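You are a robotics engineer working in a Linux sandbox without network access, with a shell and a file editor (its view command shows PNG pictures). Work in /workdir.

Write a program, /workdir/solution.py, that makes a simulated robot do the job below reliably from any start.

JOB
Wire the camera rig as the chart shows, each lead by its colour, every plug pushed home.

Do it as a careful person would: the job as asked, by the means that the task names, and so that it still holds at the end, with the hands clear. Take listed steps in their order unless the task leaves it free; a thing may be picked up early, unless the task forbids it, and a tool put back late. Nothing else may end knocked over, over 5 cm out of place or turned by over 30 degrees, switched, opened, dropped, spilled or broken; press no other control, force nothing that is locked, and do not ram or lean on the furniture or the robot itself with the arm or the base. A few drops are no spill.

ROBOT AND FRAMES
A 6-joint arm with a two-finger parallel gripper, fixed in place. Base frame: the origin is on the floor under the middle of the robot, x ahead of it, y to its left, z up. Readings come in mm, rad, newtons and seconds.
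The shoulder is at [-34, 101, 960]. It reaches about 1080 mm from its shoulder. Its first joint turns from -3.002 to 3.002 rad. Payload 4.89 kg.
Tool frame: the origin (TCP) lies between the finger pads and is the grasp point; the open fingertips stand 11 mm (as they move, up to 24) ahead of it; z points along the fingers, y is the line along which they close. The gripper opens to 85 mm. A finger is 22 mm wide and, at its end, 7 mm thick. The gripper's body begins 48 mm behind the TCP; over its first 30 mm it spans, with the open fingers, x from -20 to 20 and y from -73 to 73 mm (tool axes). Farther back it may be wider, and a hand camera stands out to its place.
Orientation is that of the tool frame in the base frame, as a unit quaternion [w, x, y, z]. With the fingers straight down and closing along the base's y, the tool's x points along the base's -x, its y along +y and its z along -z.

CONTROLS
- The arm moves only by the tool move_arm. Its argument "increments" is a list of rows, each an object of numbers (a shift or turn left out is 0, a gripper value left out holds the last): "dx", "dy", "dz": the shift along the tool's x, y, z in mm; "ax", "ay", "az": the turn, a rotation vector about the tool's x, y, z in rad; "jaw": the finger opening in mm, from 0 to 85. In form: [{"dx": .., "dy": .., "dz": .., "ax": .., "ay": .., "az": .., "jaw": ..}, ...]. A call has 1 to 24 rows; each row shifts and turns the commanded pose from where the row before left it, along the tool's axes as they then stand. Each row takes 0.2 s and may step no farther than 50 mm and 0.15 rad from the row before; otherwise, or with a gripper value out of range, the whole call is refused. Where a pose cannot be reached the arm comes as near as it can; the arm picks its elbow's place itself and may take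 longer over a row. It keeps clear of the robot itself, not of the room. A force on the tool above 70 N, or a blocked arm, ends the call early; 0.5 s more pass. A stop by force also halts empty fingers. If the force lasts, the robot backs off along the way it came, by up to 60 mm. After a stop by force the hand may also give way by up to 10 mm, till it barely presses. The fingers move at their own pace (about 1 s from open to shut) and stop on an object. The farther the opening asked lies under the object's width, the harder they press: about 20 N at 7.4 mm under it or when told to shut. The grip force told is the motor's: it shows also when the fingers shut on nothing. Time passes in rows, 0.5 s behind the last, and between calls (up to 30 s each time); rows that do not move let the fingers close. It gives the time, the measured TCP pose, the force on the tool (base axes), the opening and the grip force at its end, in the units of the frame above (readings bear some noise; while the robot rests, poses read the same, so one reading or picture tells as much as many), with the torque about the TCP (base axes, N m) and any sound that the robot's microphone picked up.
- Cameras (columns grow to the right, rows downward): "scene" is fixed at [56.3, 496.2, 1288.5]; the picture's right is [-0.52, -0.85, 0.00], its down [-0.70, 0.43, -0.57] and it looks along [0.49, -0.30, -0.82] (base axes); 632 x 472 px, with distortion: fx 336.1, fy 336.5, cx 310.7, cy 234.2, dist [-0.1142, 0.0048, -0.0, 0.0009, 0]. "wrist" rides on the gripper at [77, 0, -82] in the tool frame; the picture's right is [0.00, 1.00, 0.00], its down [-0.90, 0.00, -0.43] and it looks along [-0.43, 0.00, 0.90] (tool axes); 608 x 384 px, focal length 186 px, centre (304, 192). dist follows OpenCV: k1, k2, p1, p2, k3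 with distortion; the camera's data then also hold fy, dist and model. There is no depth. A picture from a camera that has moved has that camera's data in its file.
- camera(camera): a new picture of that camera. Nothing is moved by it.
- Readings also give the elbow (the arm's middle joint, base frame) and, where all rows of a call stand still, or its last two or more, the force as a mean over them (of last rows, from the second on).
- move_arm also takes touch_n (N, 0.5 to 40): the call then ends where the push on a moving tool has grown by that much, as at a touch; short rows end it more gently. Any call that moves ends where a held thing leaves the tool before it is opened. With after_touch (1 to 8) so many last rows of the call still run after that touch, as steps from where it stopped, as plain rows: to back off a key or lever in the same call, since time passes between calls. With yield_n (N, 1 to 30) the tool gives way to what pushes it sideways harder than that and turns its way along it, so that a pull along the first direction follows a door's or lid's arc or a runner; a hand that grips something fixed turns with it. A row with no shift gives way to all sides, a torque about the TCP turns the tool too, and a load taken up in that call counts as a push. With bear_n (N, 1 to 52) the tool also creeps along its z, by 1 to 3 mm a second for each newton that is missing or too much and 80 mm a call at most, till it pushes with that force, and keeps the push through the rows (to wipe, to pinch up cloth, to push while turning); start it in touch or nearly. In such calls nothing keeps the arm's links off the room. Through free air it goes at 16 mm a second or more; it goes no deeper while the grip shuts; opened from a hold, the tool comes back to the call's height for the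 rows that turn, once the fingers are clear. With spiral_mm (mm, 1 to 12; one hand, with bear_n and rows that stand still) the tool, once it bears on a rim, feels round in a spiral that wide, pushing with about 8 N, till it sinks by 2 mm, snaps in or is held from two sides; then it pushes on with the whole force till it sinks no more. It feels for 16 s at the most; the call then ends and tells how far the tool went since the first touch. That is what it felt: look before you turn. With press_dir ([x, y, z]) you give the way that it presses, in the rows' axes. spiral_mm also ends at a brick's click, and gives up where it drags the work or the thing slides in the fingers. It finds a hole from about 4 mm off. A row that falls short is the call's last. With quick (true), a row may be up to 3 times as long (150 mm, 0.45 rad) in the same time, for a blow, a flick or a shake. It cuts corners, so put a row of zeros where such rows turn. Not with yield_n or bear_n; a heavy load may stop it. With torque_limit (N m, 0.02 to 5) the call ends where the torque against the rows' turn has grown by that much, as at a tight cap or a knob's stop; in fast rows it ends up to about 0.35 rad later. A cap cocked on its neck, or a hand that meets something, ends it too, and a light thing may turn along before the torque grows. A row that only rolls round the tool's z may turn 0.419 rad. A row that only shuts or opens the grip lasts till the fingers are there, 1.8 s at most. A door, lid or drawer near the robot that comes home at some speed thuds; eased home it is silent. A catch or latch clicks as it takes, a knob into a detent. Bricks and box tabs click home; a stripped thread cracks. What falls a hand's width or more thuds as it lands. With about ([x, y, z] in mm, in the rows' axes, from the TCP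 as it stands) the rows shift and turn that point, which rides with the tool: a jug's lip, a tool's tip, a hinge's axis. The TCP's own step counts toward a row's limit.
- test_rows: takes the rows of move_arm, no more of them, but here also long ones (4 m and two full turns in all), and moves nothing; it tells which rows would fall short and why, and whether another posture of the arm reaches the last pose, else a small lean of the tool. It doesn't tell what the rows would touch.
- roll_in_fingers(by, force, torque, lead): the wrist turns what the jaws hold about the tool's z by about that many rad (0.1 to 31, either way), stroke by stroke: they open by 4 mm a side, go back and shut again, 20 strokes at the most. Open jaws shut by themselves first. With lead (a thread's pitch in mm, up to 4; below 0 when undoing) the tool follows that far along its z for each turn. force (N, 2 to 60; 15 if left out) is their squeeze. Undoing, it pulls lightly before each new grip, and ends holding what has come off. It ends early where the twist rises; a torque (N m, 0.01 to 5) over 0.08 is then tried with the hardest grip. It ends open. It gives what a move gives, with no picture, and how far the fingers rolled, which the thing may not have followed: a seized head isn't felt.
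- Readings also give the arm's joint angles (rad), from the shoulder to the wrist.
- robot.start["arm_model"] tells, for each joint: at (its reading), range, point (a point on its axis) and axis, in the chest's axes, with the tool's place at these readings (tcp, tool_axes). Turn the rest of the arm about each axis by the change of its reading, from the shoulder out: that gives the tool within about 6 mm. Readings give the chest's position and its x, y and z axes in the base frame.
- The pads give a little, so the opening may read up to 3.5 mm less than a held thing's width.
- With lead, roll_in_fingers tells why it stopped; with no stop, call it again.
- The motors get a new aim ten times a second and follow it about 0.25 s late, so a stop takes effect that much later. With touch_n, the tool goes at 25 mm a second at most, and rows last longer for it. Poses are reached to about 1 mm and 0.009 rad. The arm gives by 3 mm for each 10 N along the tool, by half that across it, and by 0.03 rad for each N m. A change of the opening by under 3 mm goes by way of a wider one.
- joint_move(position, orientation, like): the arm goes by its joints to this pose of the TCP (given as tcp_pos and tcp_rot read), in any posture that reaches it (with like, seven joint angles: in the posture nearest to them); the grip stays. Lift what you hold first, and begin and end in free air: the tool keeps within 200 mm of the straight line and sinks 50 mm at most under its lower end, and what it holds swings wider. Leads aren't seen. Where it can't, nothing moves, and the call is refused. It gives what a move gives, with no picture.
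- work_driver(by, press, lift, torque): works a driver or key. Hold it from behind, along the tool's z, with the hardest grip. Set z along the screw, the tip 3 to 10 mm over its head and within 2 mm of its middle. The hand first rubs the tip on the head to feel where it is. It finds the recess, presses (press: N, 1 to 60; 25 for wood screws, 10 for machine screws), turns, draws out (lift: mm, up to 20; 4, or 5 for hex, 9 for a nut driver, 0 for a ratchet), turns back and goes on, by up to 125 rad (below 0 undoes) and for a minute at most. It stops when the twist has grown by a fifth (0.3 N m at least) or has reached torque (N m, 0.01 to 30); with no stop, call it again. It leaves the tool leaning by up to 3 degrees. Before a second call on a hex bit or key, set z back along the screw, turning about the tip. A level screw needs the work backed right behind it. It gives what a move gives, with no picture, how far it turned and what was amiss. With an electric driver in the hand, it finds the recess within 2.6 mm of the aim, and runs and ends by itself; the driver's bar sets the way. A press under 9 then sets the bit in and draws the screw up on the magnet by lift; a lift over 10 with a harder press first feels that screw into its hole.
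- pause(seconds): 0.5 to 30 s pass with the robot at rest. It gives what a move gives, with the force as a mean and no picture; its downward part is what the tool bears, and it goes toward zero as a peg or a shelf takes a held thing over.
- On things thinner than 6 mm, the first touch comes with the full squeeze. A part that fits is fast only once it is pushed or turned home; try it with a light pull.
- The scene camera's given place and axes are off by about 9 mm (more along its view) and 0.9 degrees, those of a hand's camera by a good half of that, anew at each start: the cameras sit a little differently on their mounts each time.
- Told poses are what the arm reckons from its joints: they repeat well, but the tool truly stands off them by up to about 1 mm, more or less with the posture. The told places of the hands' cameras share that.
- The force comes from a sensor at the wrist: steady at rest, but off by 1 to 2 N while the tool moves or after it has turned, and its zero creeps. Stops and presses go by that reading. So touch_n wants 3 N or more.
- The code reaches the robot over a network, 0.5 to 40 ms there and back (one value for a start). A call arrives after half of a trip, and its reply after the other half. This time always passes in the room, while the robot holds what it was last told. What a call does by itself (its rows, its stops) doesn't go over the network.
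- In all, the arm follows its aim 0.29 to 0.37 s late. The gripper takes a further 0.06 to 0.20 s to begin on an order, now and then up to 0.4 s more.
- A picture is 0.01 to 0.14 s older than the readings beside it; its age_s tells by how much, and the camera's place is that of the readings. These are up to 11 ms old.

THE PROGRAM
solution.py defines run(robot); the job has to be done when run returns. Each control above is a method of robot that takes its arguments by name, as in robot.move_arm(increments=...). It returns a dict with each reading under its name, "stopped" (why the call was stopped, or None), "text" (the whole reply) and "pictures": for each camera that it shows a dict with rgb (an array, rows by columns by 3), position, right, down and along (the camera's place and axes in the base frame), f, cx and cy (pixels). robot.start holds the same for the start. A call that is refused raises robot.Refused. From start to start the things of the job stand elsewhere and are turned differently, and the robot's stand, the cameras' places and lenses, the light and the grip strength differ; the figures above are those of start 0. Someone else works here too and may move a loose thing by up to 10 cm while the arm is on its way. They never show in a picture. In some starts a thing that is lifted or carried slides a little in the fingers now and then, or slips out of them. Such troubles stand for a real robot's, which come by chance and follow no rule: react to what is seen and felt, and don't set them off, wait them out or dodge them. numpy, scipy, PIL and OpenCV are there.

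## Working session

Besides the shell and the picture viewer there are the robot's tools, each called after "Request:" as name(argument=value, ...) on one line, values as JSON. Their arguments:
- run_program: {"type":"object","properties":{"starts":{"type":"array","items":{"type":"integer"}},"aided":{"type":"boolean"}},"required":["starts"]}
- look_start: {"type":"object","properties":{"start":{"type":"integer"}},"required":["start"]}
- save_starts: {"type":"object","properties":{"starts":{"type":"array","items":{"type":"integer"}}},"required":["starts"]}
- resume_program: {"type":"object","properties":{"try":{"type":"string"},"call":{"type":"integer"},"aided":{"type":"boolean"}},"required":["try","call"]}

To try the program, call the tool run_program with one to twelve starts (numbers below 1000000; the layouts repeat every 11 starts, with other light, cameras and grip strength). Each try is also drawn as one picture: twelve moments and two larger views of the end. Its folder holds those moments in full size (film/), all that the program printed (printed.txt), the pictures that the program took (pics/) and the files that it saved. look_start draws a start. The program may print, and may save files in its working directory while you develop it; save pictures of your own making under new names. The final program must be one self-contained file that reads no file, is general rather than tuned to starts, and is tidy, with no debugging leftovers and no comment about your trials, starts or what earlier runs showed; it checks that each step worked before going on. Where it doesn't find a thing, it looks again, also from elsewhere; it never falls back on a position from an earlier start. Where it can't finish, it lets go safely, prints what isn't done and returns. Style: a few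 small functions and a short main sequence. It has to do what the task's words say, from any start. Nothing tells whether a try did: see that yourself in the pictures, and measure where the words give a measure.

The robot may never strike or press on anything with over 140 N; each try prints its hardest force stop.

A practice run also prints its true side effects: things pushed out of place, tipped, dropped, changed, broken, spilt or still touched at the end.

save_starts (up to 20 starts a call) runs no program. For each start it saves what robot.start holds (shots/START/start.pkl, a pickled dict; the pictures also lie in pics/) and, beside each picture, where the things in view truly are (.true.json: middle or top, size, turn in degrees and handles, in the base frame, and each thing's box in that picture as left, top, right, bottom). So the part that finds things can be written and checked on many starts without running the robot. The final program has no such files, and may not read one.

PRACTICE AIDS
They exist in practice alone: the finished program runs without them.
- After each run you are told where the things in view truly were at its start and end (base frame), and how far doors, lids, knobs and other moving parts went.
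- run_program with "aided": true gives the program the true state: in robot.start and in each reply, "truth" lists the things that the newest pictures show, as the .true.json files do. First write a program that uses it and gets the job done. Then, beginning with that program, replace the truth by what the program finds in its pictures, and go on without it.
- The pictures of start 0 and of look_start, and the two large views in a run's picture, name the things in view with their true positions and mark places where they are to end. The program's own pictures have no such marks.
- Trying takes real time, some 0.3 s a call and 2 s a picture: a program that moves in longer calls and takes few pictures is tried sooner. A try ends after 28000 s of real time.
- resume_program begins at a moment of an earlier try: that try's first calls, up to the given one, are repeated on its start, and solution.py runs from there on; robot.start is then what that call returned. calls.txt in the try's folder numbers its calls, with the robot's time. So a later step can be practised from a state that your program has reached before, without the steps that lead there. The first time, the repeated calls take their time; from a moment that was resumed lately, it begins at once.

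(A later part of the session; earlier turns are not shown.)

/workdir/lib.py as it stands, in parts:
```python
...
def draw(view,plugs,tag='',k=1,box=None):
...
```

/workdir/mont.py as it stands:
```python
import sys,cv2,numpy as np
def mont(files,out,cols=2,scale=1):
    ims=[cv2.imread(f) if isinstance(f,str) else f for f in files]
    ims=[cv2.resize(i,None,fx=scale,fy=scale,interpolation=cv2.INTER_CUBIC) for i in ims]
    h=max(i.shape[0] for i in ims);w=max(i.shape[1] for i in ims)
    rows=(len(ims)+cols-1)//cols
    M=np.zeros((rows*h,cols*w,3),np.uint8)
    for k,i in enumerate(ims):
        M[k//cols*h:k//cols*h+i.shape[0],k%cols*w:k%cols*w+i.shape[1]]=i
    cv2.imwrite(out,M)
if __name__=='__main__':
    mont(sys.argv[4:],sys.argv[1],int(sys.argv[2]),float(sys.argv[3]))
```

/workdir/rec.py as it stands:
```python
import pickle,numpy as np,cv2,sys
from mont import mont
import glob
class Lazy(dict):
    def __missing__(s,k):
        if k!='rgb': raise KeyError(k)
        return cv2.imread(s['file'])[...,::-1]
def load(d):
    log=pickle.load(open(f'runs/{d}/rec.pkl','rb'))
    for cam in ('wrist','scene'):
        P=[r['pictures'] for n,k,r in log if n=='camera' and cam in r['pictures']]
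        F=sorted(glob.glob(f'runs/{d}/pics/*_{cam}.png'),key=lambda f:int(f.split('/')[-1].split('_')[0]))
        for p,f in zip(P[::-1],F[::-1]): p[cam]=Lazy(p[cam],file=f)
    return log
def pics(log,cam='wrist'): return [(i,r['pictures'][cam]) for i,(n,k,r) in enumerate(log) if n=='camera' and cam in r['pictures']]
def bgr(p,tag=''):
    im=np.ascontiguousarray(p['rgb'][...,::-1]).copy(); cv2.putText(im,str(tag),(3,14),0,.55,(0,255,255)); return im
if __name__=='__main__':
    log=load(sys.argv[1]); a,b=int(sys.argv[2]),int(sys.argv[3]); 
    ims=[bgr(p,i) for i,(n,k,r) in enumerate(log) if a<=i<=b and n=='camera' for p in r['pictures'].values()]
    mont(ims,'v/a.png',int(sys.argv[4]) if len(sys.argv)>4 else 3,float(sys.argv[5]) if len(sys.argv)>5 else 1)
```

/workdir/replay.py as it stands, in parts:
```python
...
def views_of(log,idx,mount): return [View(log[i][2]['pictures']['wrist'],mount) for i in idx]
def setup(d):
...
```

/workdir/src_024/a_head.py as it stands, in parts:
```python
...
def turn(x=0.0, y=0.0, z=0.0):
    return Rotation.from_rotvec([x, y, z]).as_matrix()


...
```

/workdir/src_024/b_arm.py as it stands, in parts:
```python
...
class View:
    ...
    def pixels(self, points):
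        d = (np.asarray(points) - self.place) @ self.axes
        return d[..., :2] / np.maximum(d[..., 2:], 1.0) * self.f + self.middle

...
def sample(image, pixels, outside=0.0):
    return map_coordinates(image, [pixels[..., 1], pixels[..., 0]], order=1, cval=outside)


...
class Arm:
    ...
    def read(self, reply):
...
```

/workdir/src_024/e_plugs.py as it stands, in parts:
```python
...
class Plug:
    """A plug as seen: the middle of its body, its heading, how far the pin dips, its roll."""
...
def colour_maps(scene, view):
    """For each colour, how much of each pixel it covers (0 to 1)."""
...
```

View /workdir/runs/024_start47/film.png

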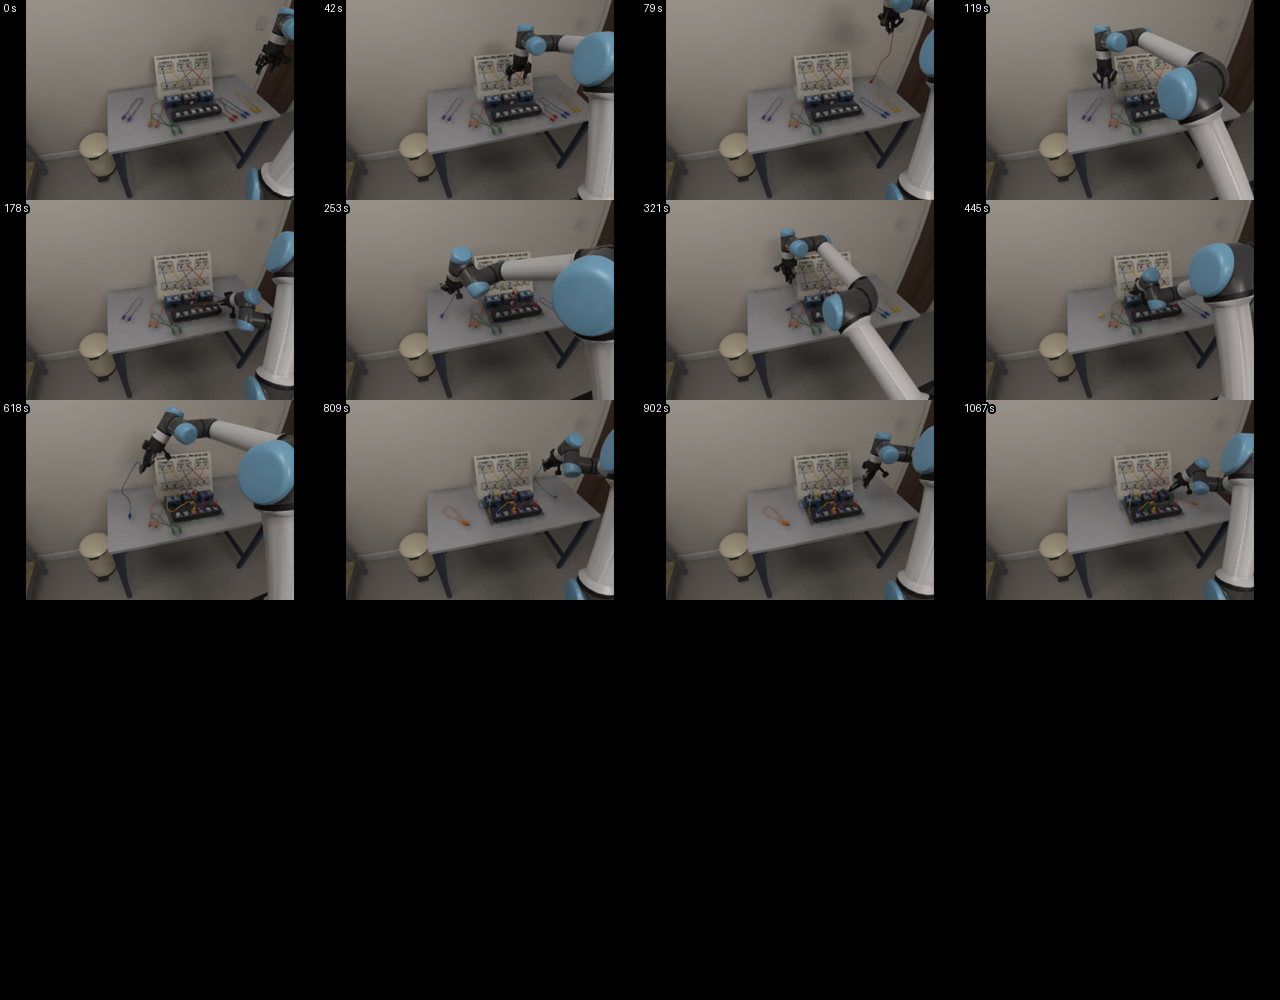

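```bash
cd /workdir; cat crop.py; cat lib.py | head -40; ls runs/024_start47/pics | tail -22
```

```text
# crop.py x0 x1 y0 y1 cols scale RUN:a-b ...
from rec import *
x0,x1,y0,y1,cols=map(int,sys.argv[1:6]); sc=float(sys.argv[6]); ims=[]
for s in sys.argv[7:]:
    d,r=s.split(':'); log=load(d)
    for part in r.split(','):
        a,b=map(int,(part+'-'+part).split('-')[:2])
        for i,p in pics(log):
            if a<=i<=b:
                im=(255*(p['rgb'][y0:y1,x0:x1,::-1]/255.)**.7).astype(np.uint8); im=cv2.resize(im,None,fx=sc,fy=sc,interpolation=cv2.INTER_CUBIC)
                cv2.putText(im,d[-2:]+' '+str(i),(3,14),0,.55,(0,255,255)); ims.append(im)
mont(ims,'v/a.png',cols,1)
import glob
from rec import *
for f in sorted(glob.glob('src/[a-z]_*.py')): exec(compile(open(f).read(),f,'exec'))
np.set_printoptions(suppress=True,linewidth=170,precision=2)
def draw(view,plugs,tag='',k=1,box=None):
    im=cv2.resize(np.clip(view.rgb[...,::-1],0,255).astype(np.uint8),None,fx=k,fy=k,interpolation=cv2.INTER_CUBIC)
    P=lambda u:((u+.5)*k*8-4).astype(np.int32)
    for p in plugs:
        u=view.pixels(p.points(BODY_CORNERS)); h=cv2.convexHull(P(u))
        cv2.polylines(im,[h],True,(255,255,255),1,cv2.LINE_AA,3)
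        cv2.polylines(im,[P(view.pixels(p.points([[13,0,0],[13+PIN_LENGTH[p.colour],0,0]])))],False,(255,255,0),1,cv2.LINE_AA,3)
    if box is not None:
        u,v=(view.pixels(box[0])*k).astype(int); r=box[1]*k
        im=cv2.copyMakeBorder(im,r,r,r,r,0)[max(v,0):max(v,0)+2*r,max(u,0):max(u,0)+2*r].copy()
        if im.size==0: im=np.zeros((8,8,3),np.uint8)
    cv2.putText(im,str(tag),(3,14),0,.5,(0,255,255))
    return im
546_wrist.json
546_wrist.png
548_wrist.json
548_wrist.png
551_wrist.json
551_wrist.png
556_wrist.json
556_wrist.png
560_wrist.json
560_wrist.png
567_wrist.json
567_wrist.png
571_wrist.json
571_wrist.png
577_wrist.json
577_wrist.png
581_wrist.json
581_wrist.png
589_wrist.json
589_wrist.png
594_wrist.json
594_wrist.png
```

```bash
cd /workdir; cat rec.py; ls runs/024_start47/pics | wc -l;  ls runs/024_start47/pics | grep png | tail -14; grep -n camera runs/024_start47/calls.txt | tail -14; tail -3 runs/024_start47/printed.txt
```

```text
import pickle,numpy as np,cv2,sys
from mont import mont
import glob
class Lazy(dict):
    def __missing__(s,k):
        if k!='rgb': raise KeyError(k)
        return cv2.imread(s['file'])[...,::-1]
def load(d):
    log=pickle.load(open(f'runs/{d}/rec.pkl','rb'))
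    for cam in ('wrist','scene'):
        P=[r['pictures'] for n,k,r in log if n=='camera' and cam in r['pictures']]
        F=sorted(glob.glob(f'runs/{d}/pics/*_{cam}.png'),key=lambda f:int(f.split('/')[-1].split('_')[0]))
        for p,f in zip(P[::-1],F[::-1]): p[cam]=Lazy(p[cam],file=f)
    return log
def pics(log,cam='wrist'): return [(i,r['pictures'][cam]) for i,(n,k,r) in enumerate(log) if n=='camera' and cam in r['pictures']]
def bgr(p,tag=''):
    im=np.ascontiguousarray(p['rgb'][...,::-1]).copy(); cv2.putText(im,str(tag),(3,14),0,.55,(0,255,255)); return im
if __name__=='__main__':
    log=load(sys.argv[1]); a,b=int(sys.argv[2]),int(sys.argv[3]); 
    ims=[bgr(p,i) for i,(n,k,r) in enumerate(log) if a<=i<=b and n=='camera' for p in r['pictures'].values()]
    mont(ims,'v/a.png',int(sys.argv[4]) if len(sys.argv)>4 else 3,float(sys.argv[5]) if len(sys.argv)>5 else 1)
318
539_wrist.png
542_wrist.png
544_wrist.png
546_wrist.png
548_wrist.png
551_wrist.png
556_wrist.png
560_wrist.png
567_wrist.png
571_wrist.png
577_wrist.png
581_wrist.png
589_wrist.png
594_wrist.png
488:488 946.8 s camera
490:490 949.1 s camera
492:492 950.8 s camera
494:494 958.7 s camera
496:496 960.6 s camera
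499:499 969.0 s camera
504:504 975.9 s camera
508:508 981.5 s camera
515:515 993.2 s camera
519:519 997.5 s camera
524:524 1019.7 s camera
528:528 1031.4 s camera
536:536 1049.2 s camera
540:540 1070.1 s camera
```

```bash
cd /workdir; python3 - <<'E'
import cv2,numpy as np
from mont import mont
ims=[]
for f,c in zip([546,551,556,560,567,571,577,581,589,594],[494,499,504,508,515,519,524,528,536,540]):
    im=cv2.imread(f'runs/024_start47/pics/{f}_wrist.png'); im=(255*(im/255.)**.7).astype(np.uint8)
    im=cv2.resize(im[60:320,150:460],None,fx=1.6,fy=1.6,interpolation=cv2.INTER_CUBIC); cv2.putText(im,str(c),(3,14),0,.55,(0,255,255)); ims.append(im)
mont(ims,'v/a.png',4,1)
E
```

```text
(no output)
```

View /workdir/v/a.png

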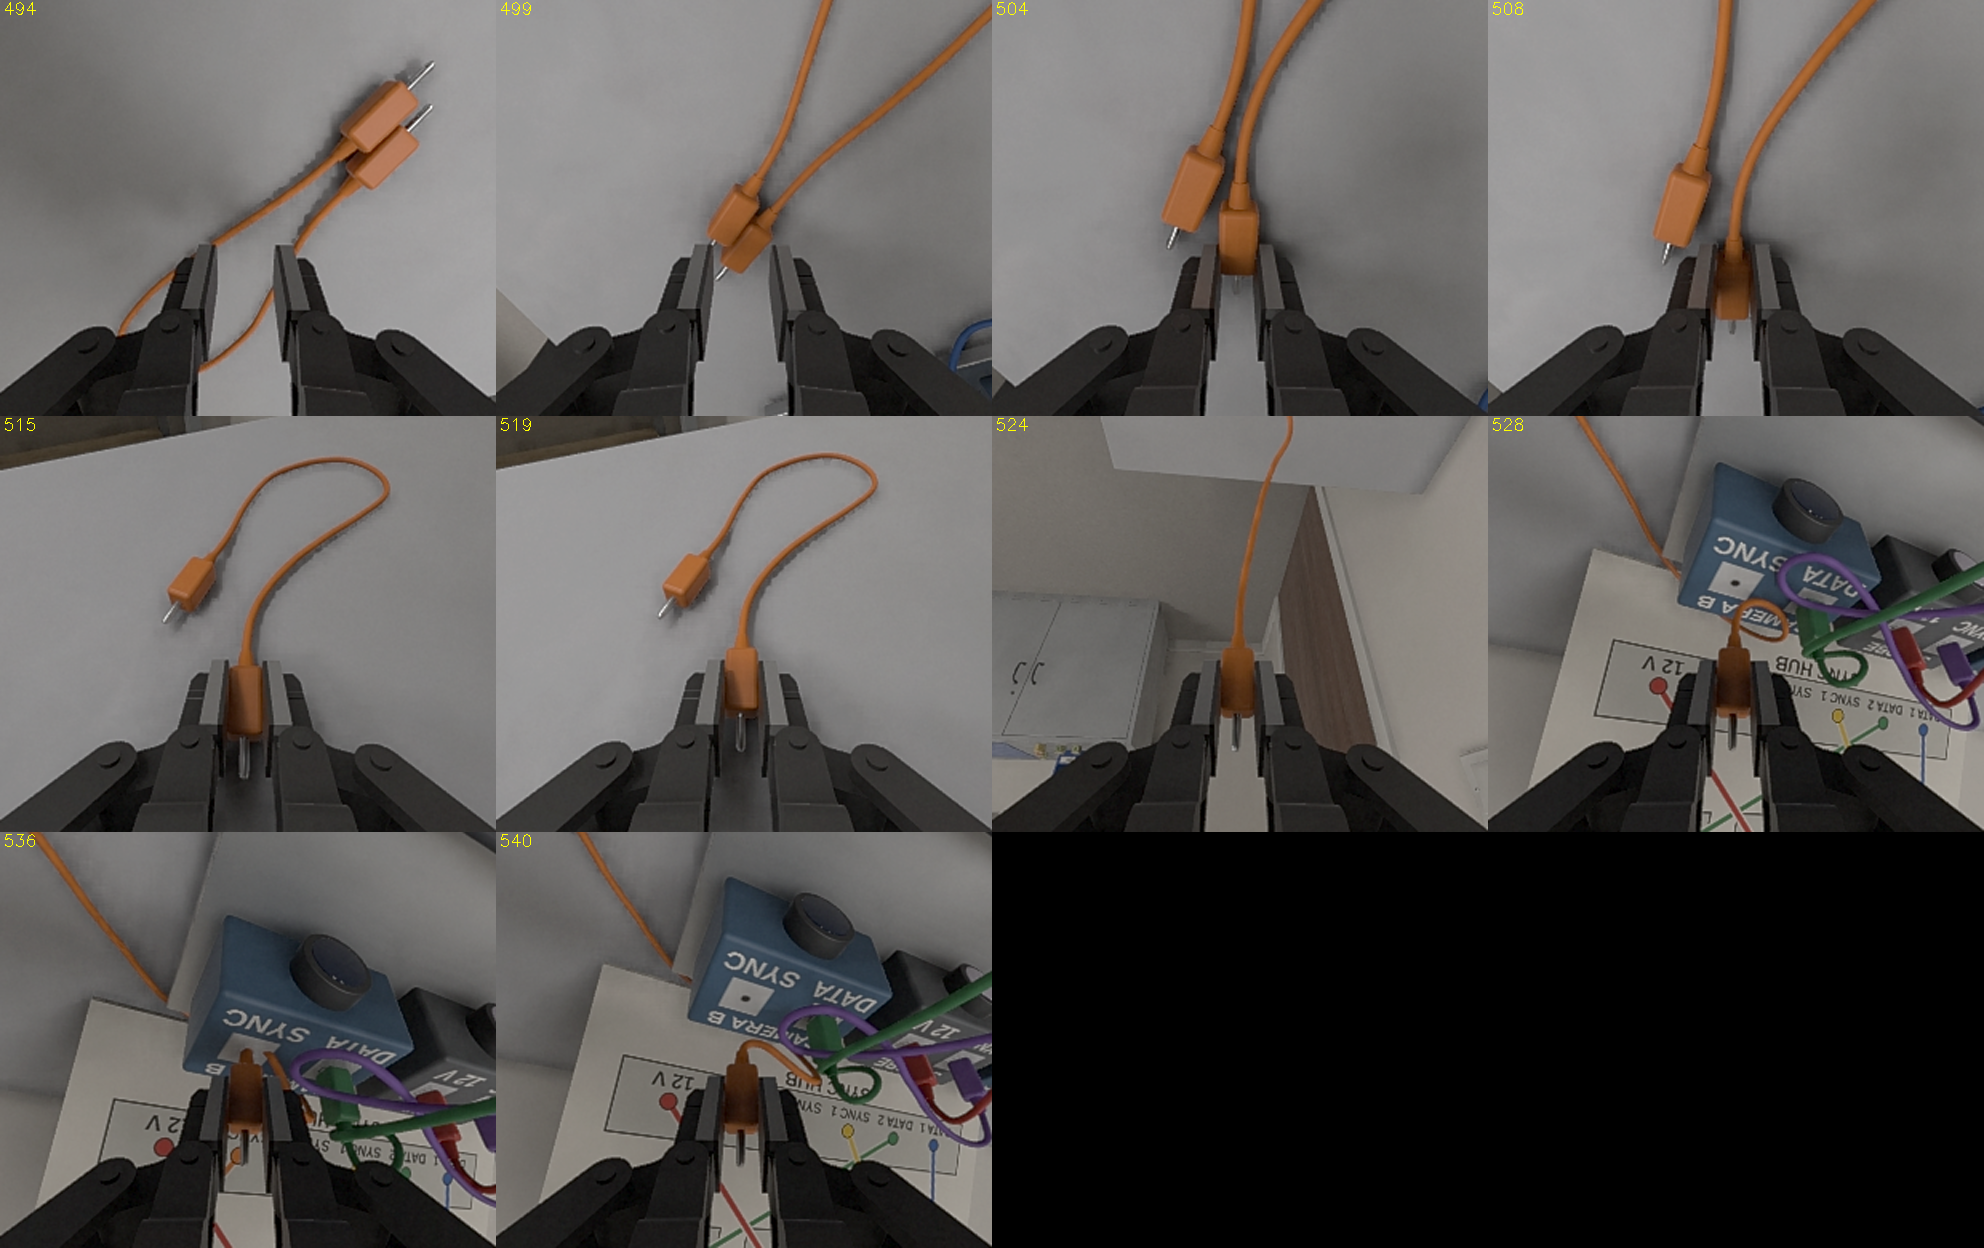

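```bash
cd /workdir; cat cl.py; python3 - <<'E'
from rec import *
log=load('024_start43')
last=None
for i,(n,k,r) in enumerate(log):
    t=r.get('truth')
    if not t or i<500: continue
    g=[x for x in t if 'green plug' in str(x.get('name',x))]
    s=str([{k:v for k,v in x.items() if k not in('box','name')} for x in g])
    if s!=last and n=='camera': print(i,s[:300]); last=s
E
```

```text
# calls with pose, force and the truth of one colour's plugs
import sys,numpy as np
from rec import load
from scipy.spatial.transform import Rotation as R
d,a,b,col=sys.argv[1],int(sys.argv[2]),int(sys.argv[3]),sys.argv[4]
log=load(d)
for i in range(a,min(b+1,len(log))):
    n,k,r=log[i]
    if 'tcp_rot' not in r: r=dict(last,truth=r.get('truth'),stopped=None) if i>a else None
    if r is None: continue
    last=r
    w,x,y,z=r['tcp_rot']; A=R.from_quat([x,y,z,w]).as_matrix(); yaw=np.arctan2(-A[0,1],A[1,1]); lean=np.arctan2(-A[:,2]@[np.cos(yaw),np.sin(yaw),0],-A[2,2])
    T=[(tuple(int(v) for v in t['centre']),int(t.get('yaw',0)),t.get('tilt')) for t in r.get('truth') or [] if t['name']==col+' plug' and (len(sys.argv)<6 or np.hypot(t['centre'][0]-r['tcp_pos'][0],t['centre'][1]-r['tcp_pos'][1])<float(sys.argv[5]))]
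    print(i,n[:3],len(k.get('increments',[])),np.round(r['tcp_pos']).astype(int),'%.2f %.2f'%(yaw,lean),'w%.1f'%r['width'],np.round(r['force']).astype(int),'T' if r.get('stopped') else '',*T)
505 [{'centre': [840.0, -34.0, 818.0], 'size': [14.0, 14.0, 46.0], 'yaw': 87.0, 'tilt': 2, 'foot_top_z': [795.0, 842.0]}, {'centre': [722.0, 141.0, 809.0], 'size': [14.0, 14.0, 46.0], 'yaw': 87.0, 'tilt': 3, 'foot_top_z': [786.0, 833.0]}]
511 [{'centre': [840.0, -34.0, 818.0], 'size': [14.0, 14.0, 46.0], 'yaw': 87.0, 'tilt': 2, 'foot_top_z': [795.0, 842.0]}, {'centre': [721.0, 141.0, 798.0], 'size': [14.0, 14.0, 46.0], 'yaw': 85.0, 'tilt': 0, 'foot_top_z': [775.0, 821.0]}]
563 [{'centre': [840.0, -34.0, 818.0], 'size': [14.0, 14.0, 46.0], 'yaw': 86.0, 'tilt': 2, 'foot_top_z': [795.0, 842.0]}, {'centre': [721.0, 141.0, 798.0], 'size': [14.0, 14.0, 46.0], 'yaw': 86.0, 'tilt': 0, 'foot_top_z': [775.0, 821.0]}]
628 [{'centre': [839.0, -34.0, 819.0], 'size': [14.0, 14.0, 46.0], 'yaw': 86.0, 'tilt': 4, 'foot_top_z': [795.0, 842.0]}, {'centre': [720.0, 138.0, 800.0], 'size': [14.0, 14.0, 46.0], 'yaw': 87.0, 'tilt': 11, 'foot_top_z': [776.0, 824.0]}]
634 [{'centre': [839.0, -34.0, 819.0], 'size': [14.0, 14.0, 46.0], 'yaw': 86.0, 'tilt': 4, 'foot_top_z': [795.0, 842.0]}, {'centre': [720.0, 138.0, 800.0], 'size': [14.0, 14.0, 46.0], 'yaw': 87.0, 'tilt': 10, 'foot_top_z': [776.0, 824.0]}]
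```

```bash
cd /workdir; python3 cl.py 024_start43 606 636 green | cut -c1-200; python3 rec.py 024_start43 612 643 3 1
```

```text
606 mov 3 [ 839 -239  765] 0.95 0.00 w14.0 [0 0 2]  ((840, -34, 818), 86, 2) ((721, 141, 798), 86, 0)
607 mov 1 [ 839 -240  763] 0.95 0.00 w18.0 [0 0 0]  ((840, -34, 818), 86, 2) ((721, 141, 798), 86, 0)
608 mov 15 [ 849 -225  768] 0.95 0.80 w18.0 [1 1 2]  ((840, -34, 818), 86, 2) ((721, 141, 798), 86, 0)
609 mov 2 [ 849 -226  766] 0.95 0.81 w18.0 [0 0 0]  ((840, -34, 818), 86, 2) ((721, 141, 798), 86, 0)
610 mov 1 [ 849 -226  766] 0.95 0.81 w14.0 [0 0 0]  ((840, -34, 818), 86, 2) ((721, 141, 798), 86, 0)
611 cam 0 [ 849 -226  766] 0.95 0.81 w14.0 [0 0 0]  ((840, -34, 818), 86, 2) ((721, 141, 798), 86, 0)
612 mov 1 [ 849 -226  766] 0.95 0.81 w24.8 [0 0 0]  ((840, -34, 818), 86, 2) ((721, 141, 798), 86, 0)
613 mov 3 [ 853 -223  765] 0.95 0.81 w24.8 [0 0 0]  ((840, -34, 818), 86, 2) ((721, 141, 798), 86, 0)
614 mov 1 [ 853 -223  766] 0.95 0.81 w14.0 [0 0 0]  ((840, -34, 818), 86, 2) ((721, 141, 798), 86, 0)
615 cam 0 [ 853 -223  766] 0.95 0.81 w14.0 [0 0 0]  ((840, -34, 818), 86, 2) ((721, 141, 798), 86, 0)
616 mov 24 [ 781 -146  968] 0.07 -0.28 w14.0 [-2  2 -1]  ((840, -34, 818), 86, 2) ((721, 141, 798), 86, 0)
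617 mov 11 [ 729  -38 1068] -0.15 -0.55 w14.0 [-3  3 -2]  ((840, -34, 818), 86, 2) ((721, 141, 798), 86, 0)
618 cam 0 [ 729  -38 1068] -0.15 -0.55 w14.0 [-3  3 -2]  ((840, -34, 818), 86, 2) ((721, 141, 798), 86, 0)
619 mov 13 [693  -8 856] -0.06 -0.76 w14.0 [-3  2 -2]  ((840, -34, 818), 86, 2) ((721, 141, 798), 86, 0)
620 cam 0 [693  -8 856] -0.06 -0.76 w14.0 [-3  2 -2]  ((840, -34, 818), 86, 2) ((721, 141, 798), 86, 0)
621 mov 2 [706  -8 835] -0.06 -0.76 w14.0 [-4  2 -2]  ((840, -34, 818), 86, 2) ((721, 141, 798), 86, 0)
622 mov 6 [707  -8 826] -0.06 -0.77 w14.0 [0 0 1] T ((840, -34, 818), 86, 2) ((721, 141, 798), 86, 0)
623 mov 2 [694   6 835] -0.06 -0.77 w14.0 [0 0 0]  ((840, -34, 818), 86, 2) ((721, 141, 798), 86, 0)
624 mov 6 [694   7 825] -0.06 -0.77 w14.0 [1 0 2] T ((840, -34, 818), 85, 2) ((721, 141, 798), 86, 0)
625 mov 4 [693  -7 830] -0.06 -0.77 w14.0 [0 0 0]  ((840, -34, 818), 85, 2) ((721, 141, 798), 86, 0)
626 mov 24 [703 -27 827] -0.06 -0.77 w14.0 [0 1 0]  ((839, -34, 819), 86, 4) ((720, 137, 799), 86, 14)
627 mov 11 [693  -8 826] -0.06 -0.77 w14.0 [0 0 0]  ((839, -34, 819), 86, 4) ((720, 138, 800), 87, 11)
628 cam 0 [693  -8 826] -0.06 -0.77 w14.0 [0 0 0]  ((839, -34, 819), 86, 4) ((720, 138, 800), 87, 11)
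629 mov 3 [691  -7 811] -0.05 -0.79 w14.0 [1 0 1] T ((839, -34, 819), 86, 4) ((720, 138, 800), 87, 11)
630 mov 1 [690  -7 811] -0.05 -0.79 w22.8 [ 1 -1  1]  ((839, -34, 819), 86, 4) ((720, 138, 800), 87, 10)
631 mov 5 [673  -6 883] -0.05 -0.79 w22.8 [0 0 0]  ((839, -34, 819), 86, 4) ((720, 138, 800), 87, 10)
632 mov 12 [ 792 -234  969] 0.00 0.15 w22.8 [3 0 2]  ((839, -34, 819), 86, 4) ((720, 138, 800), 87, 10)
633 mov 2 [ 792 -234  969] 0.00 0.15 w85.2 [3 0 2]  ((839, -34, 819), 86, 4) ((720, 138, 800), 87, 10)
634 cam 0 [ 792 -234  969] 0.00 0.15 w85.2 [3 0 2]  ((839, -34, 819), 86, 4) ((720, 138, 800), 87, 10)
635 mov 5 [ 792 -235  970] -0.00 -0.35 w85.2 [1 0 1]  ((839, -34, 819), 86, 4) ((720, 138, 800), 87, 10)
636 cam 0 [ 792 -235  970] -0.00 -0.35 w85.2 [1 0 1]  ((839, -34, 819), 86, 4) ((720, 138, 800), 87, 10)
```

View /workdir/v/a.png

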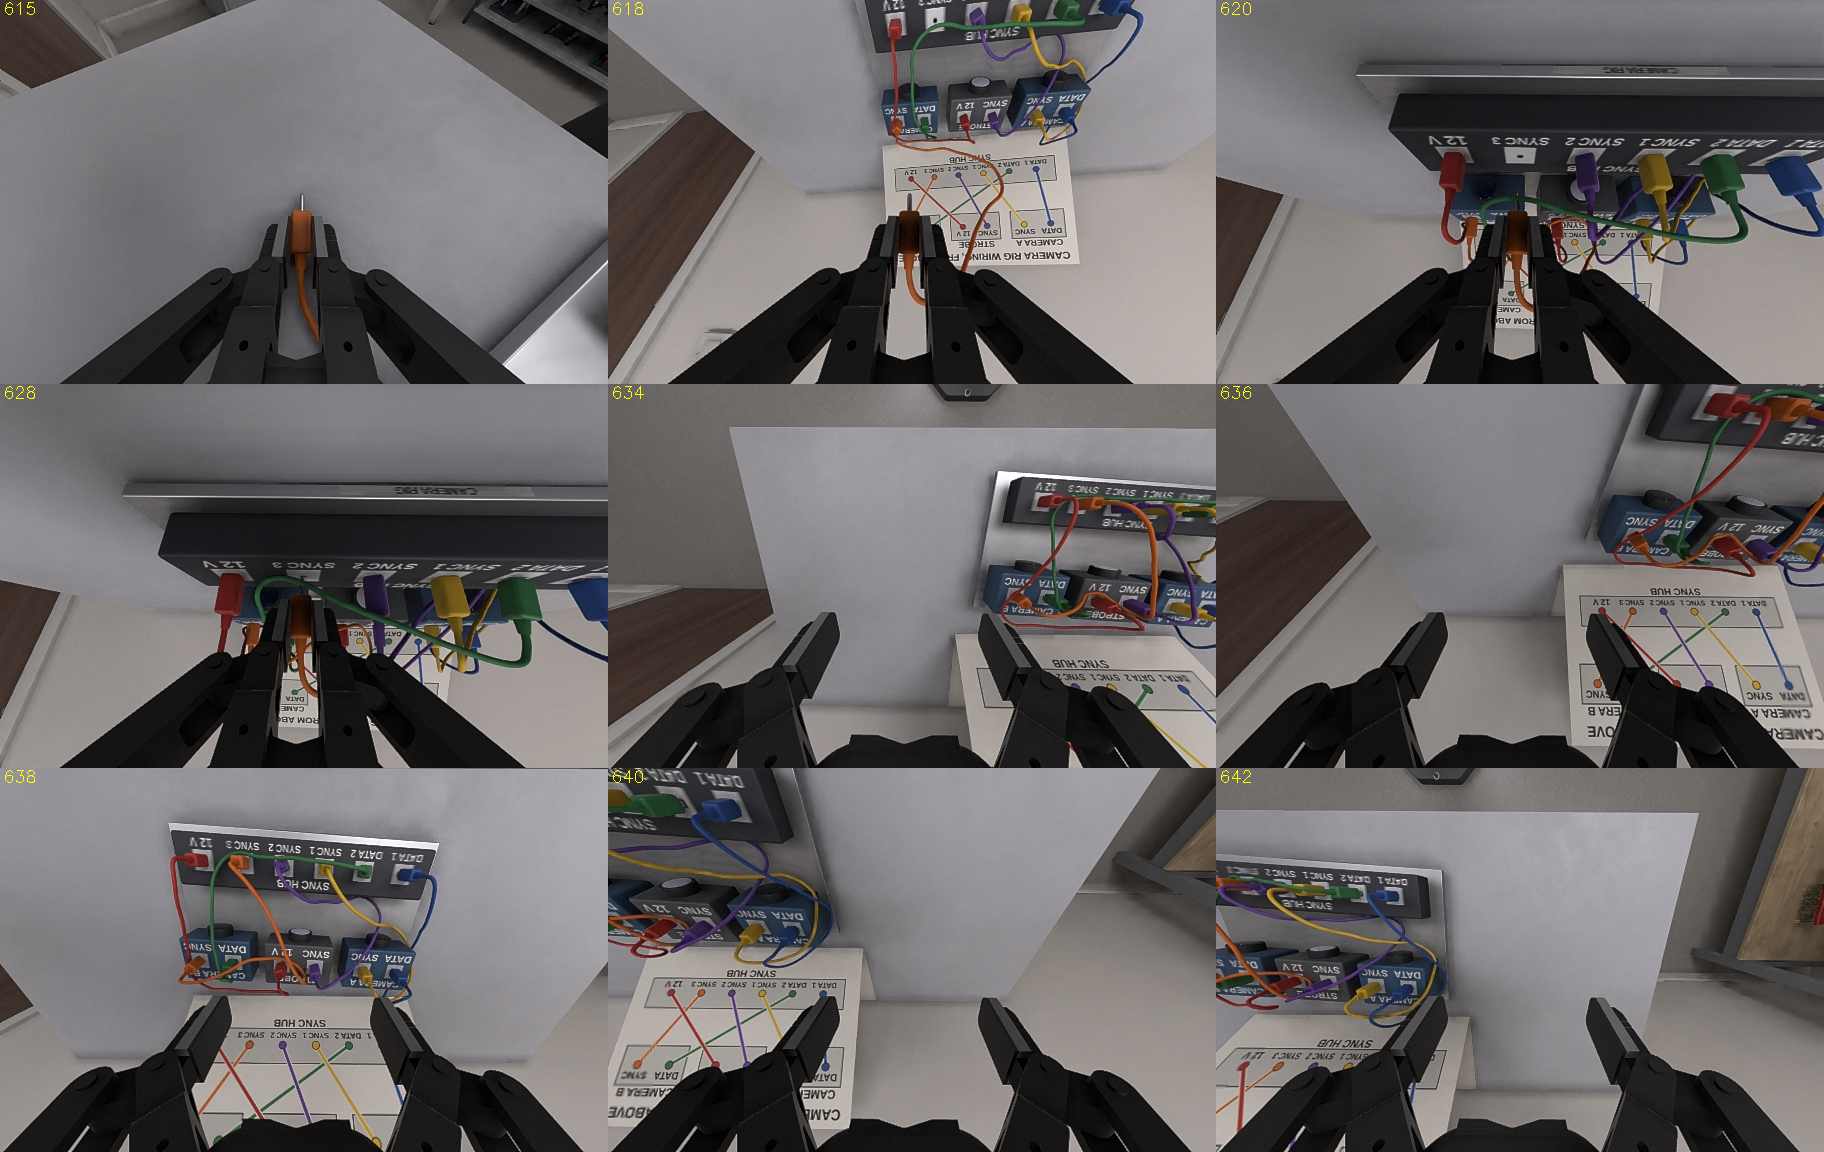

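```bash
cd /workdir; cat > fin.py <<'E'
from rec import *
ims=[]
for d in sys.argv[1:]:
    try: log=load(d)
    except Exception: continue
    T={}
    for i,(n,k,r) in enumerate(log[-11:]):
        for x in r.get('truth') or []:
            if 'plug' in x['name']: T[(x['name'][:2],x['centre'][2]>808)]=(x.get('tilt'),x['foot_top_z'][0])
    print(d,len(T),' '.join('%s%s:%s/%d'%(k[0],'D' if k[1] else 'H',*v) for k,v in sorted(T.items())))
    p=pics(log)[-3][1]; im=(255*(p['rgb'][30:260,140:470,::-1]/255.)**.8).astype(np.uint8); im=cv2.resize(im,None,fx=1.5,fy=1.5,interpolation=cv2.INTER_CUBIC); cv2.putText(im,d,(3,14),0,.55,(0,255,255)); ims.append(im)
mont(ims,'v/a.png',4,1)
E
python3 fin.py $(ls runs | grep -E "^02[14]_")
```

```text
021_start26 9 blH:0/775 blD:0/795 grH:89/0 orH:1/770 orD:0/790 puH:1/770 puD:0/790 yeH:0/770 yeD:0/790
021_start29 11 blH:2/775 blD:2/795 grH:1/775 grD:5/795 orH:1/770 orD:0/790 puH:0/770 puD:0/790 reD:1/795 yeH:0/770 yeD:0/790
021_start33 10 blH:3/775 blD:0/795 grH:1/775 grD:1/795 orH:1/770 orD:0/790 puH:1/770 puD:0/790 yeH:0/770 yeD:0/790
021_start36 10 blH:6/776 blD:1/795 grH:0/775 grD:1/795 orH:1/770 orD:0/790 puH:0/770 puD:0/790 yeH:0/770 yeD:0/790
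024_start37 10 blH:3/775 blD:2/795 grH:0/775 grD:0/795 orH:1/770 orD:0/790 puH:1/770 puD:0/790 yeH:0/770 yeD:0/790
024_start38 11 blH:3/775 blD:0/795 grH:1/775 grD:2/795 orH:0/770 orD:0/790 puH:0/770 puD:1/790 reD:2/794 yeH:0/770 yeD:0/790
024_start39 10 blH:2/775 blD:0/795 grH:4/776 grD:1/795 orH:0/770 orD:0/790 puH:0/770 puD:0/790 yeH:0/770 yeD:0/790
024_start40 10 blH:5/775 blD:1/795 grH:3/775 grD:2/795 orH:0/770 orD:0/790 puH:2/770 puD:0/790 yeH:0/770 yeD:0/790
024_start41 10 blH:1/775 blD:1/795 grH:0/775 grD:0/795 orH:0/770 orD:0/790 puH:0/770 puD:0/790 yeH:1/770 yeD:0/790
024_start42 10 blH:7/775 blD:1/795 grH:0/775 grD:1/795 orH:0/770 orD:0/790 puH:0/770 puD:0/790 yeH:0/770 yeD:0/790
024_start43 10 blH:5/775 blD:0/795 grH:10/776 grD:4/795 orH:1/770 orD:0/790 puH:0/770 puD:0/790 yeH:0/770 yeD:0/790
024_start44 10 blH:4/775 blD:2/795 grH:0/775 grD:3/795 orH:0/770 orD:0/790 puH:1/770 puD:0/790 yeH:0/770 yeD:0/790
024_start45 10 blH:1/775 blD:0/795 grH:3/775 grD:1/795 orH:0/770 orD:0/790 puH:1/770 puD:0/790 yeH:0/770 yeD:0/790
024_start46 10 blH:0/775 blD:7/795 grH:1/775 grD:2/795 orH:0/770 orD:0/790 puH:0/770 puD:0/790 yeH:0/770 yeD:0/790
```

View /workdir/v/a.png

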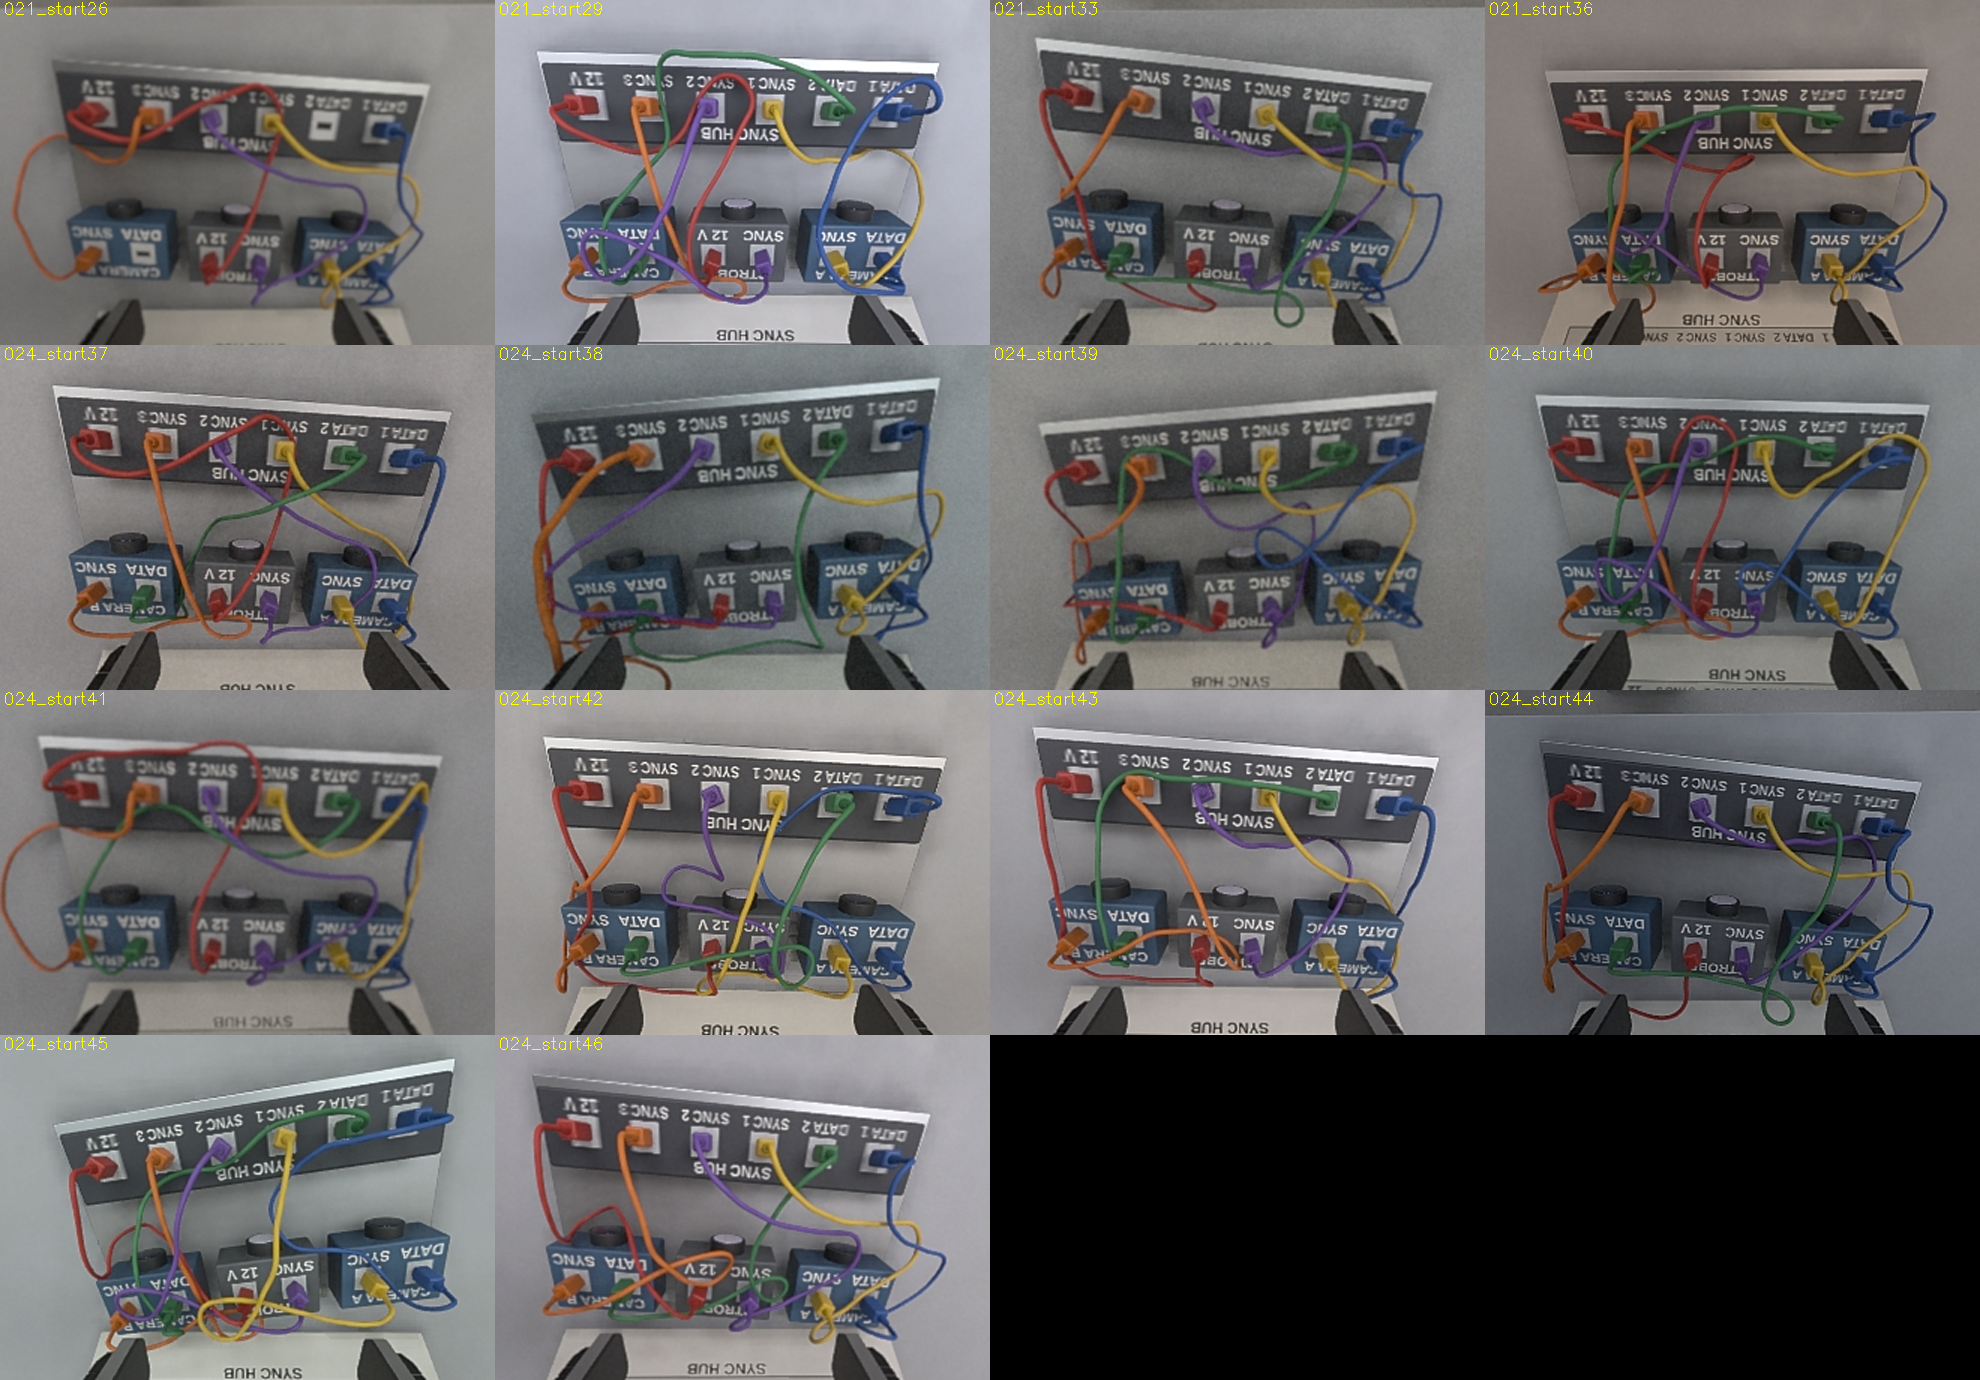

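```bash
cd /workdir; cat > t29.py <<'E'
# own colour beside the inspected plug, against the true distance of the nearest same-colour plug
from replay import *
def beside(scene,views,plug):
    spots=plug.place+np.array([[x,s*y,0] for x in np.arange(-14,15,2.) for s in(-1,1) for y in np.arange(10,19,2.)])@turn(z=plug.heading).T
    return np.mean(np.min([sample(colour_maps(scene,v)[plug.colour],v.pixels(spots)) for v in views],0)>0.6)
for d in sys.argv[1:]:
    log,P,steps,mount,scene=setup(d)
    t=open(f'runs/{d}/log.txt').read()
    for st in re.split(r'\n(?=\[\d+\])',t)[1:]:
        s=int(re.match(r'\[(\d+)\]',st)[1]); m=re.search(r'seen (\w+) \[(.*?)\] m(\S+) (\S+)',st)
        if not m: continue
        x=np.array(m[2].split(),float); plug=Plug(m[1],[*x[:3],*np.radians(x[3:])])
        idx=[i for i in P if i>=s][:2]; v=views_of(log,idx,mount)
        T=[np.array(q['centre']) for q in log[idx[0]][2].get('truth') or [] if q['name']==m[1]+' plug']
        gap=np.linalg.norm(T[0]-T[1]) if len(T)==2 else 999
        b=beside(scene,v,plug)
        if b>0.03 or gap<35: print(d,s,m[1],'misfit',m[3],'filled',m[4],'beside %.2f'%b,'gap %.0f'%gap,'nogrip' if 'no grip' in st else '', 'IN' if '  in ' in st else '')
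E
python3 t29.py $(ls runs | grep -E "^02[14]_" | grep -v 47)
```

```text
021_start26 129 green misfit 1.306 filled 0.87 beside 0.19 gap 21 nogrip 
021_start26 482 orange misfit 1.595 filled 1.00 beside 0.15 gap 24  IN
021_start29 374 blue misfit 1.277 filled 0.60 beside 0.00 gap 23  
021_start29 483 blue misfit 1.407 filled 1.00 beside 0.12 gap 23 nogrip 
021_start29 509 blue misfit 1.556 filled 1.00 beside 0.01 gap 30 nogrip 
021_start29 534 blue misfit 1.277 filled 0.53 beside 0.00 gap 31  
021_start29 575 blue misfit 1.270 filled 1.00 beside 0.04 gap 106 nogrip 
021_start33 294 red misfit 1.384 filled 1.00 beside 0.15 gap 999  IN
021_start36 503 orange misfit 1.152 filled 0.93 beside 0.26 gap 18 nogrip 
024_start37 413 green misfit 1.178 filled 0.93 beside 0.21 gap 19 nogrip 
024_start37 440 green misfit 1.421 filled 0.80 beside 0.23 gap 22 nogrip 
024_start37 575 orange misfit 1.737 filled 1.00 beside 0.26 gap 22  IN
024_start40 477 blue misfit 1.311 filled 1.00 beside 0.29 gap 19 nogrip 
024_start40 503 blue misfit 1.510 filled 1.00 beside 0.46 gap 19  
024_start40 531 blue misfit 1.090 filled 1.00 beside 0.33 gap 15  
024_start40 563 blue misfit 1.493 filled 0.07 beside 0.00 gap 15  
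024_start40 578 blue misfit 1.338 filled 0.40 beside 0.00 gap 15  
024_start40 593 blue misfit 0.617 filled 1.00 beside 0.01 gap 15  IN
024_start41 319 purple misfit 1.410 filled 1.00 beside 0.06 gap 27  IN
```

```bash
cd /workdir; cat > t30.py <<'E'
from replay import *
import time
CASES=[('021_start26',129),('021_start26',482),('021_start29',483),('021_start29',509),('021_start29',374),('021_start33',294),('021_start36',503),('024_start37',413),('024_start37',440),('024_start37',575),('024_start40',477),('024_start40',503),('024_start40',531),('024_start40',563),('024_start41',319)]
def cases():
    for d,s in CASES:
        log,P,steps,mount,scene=setup(d)
        t=open(f'runs/{d}/log.txt').read(); st=t[t.index('\n[%d]'%s):]
        m=re.search(r'seen (\w+) \[(.*?)\] m(\S+) (\S+)',st)
        x=np.array(m[2].split(),float); plug=Plug(m[1],[*x[:3],*np.radians(x[3:])])
        idx=[i for i in P if i>=s][:2]
        yield d,s,scene,views_of(log,idx,mount),plug
if __name__=='__main__':
    ims=[]
    for d,s,scene,v,plug in cases():
        for w in v: ims.append(cv2.resize(draw(w,[plug],d[4:]+' '+str(s),4,(plug.place,62)),(330,330)))
    mont(ims,'v/a.png',6,1)
E
python3 t30.py
```

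```text
(no output)
```

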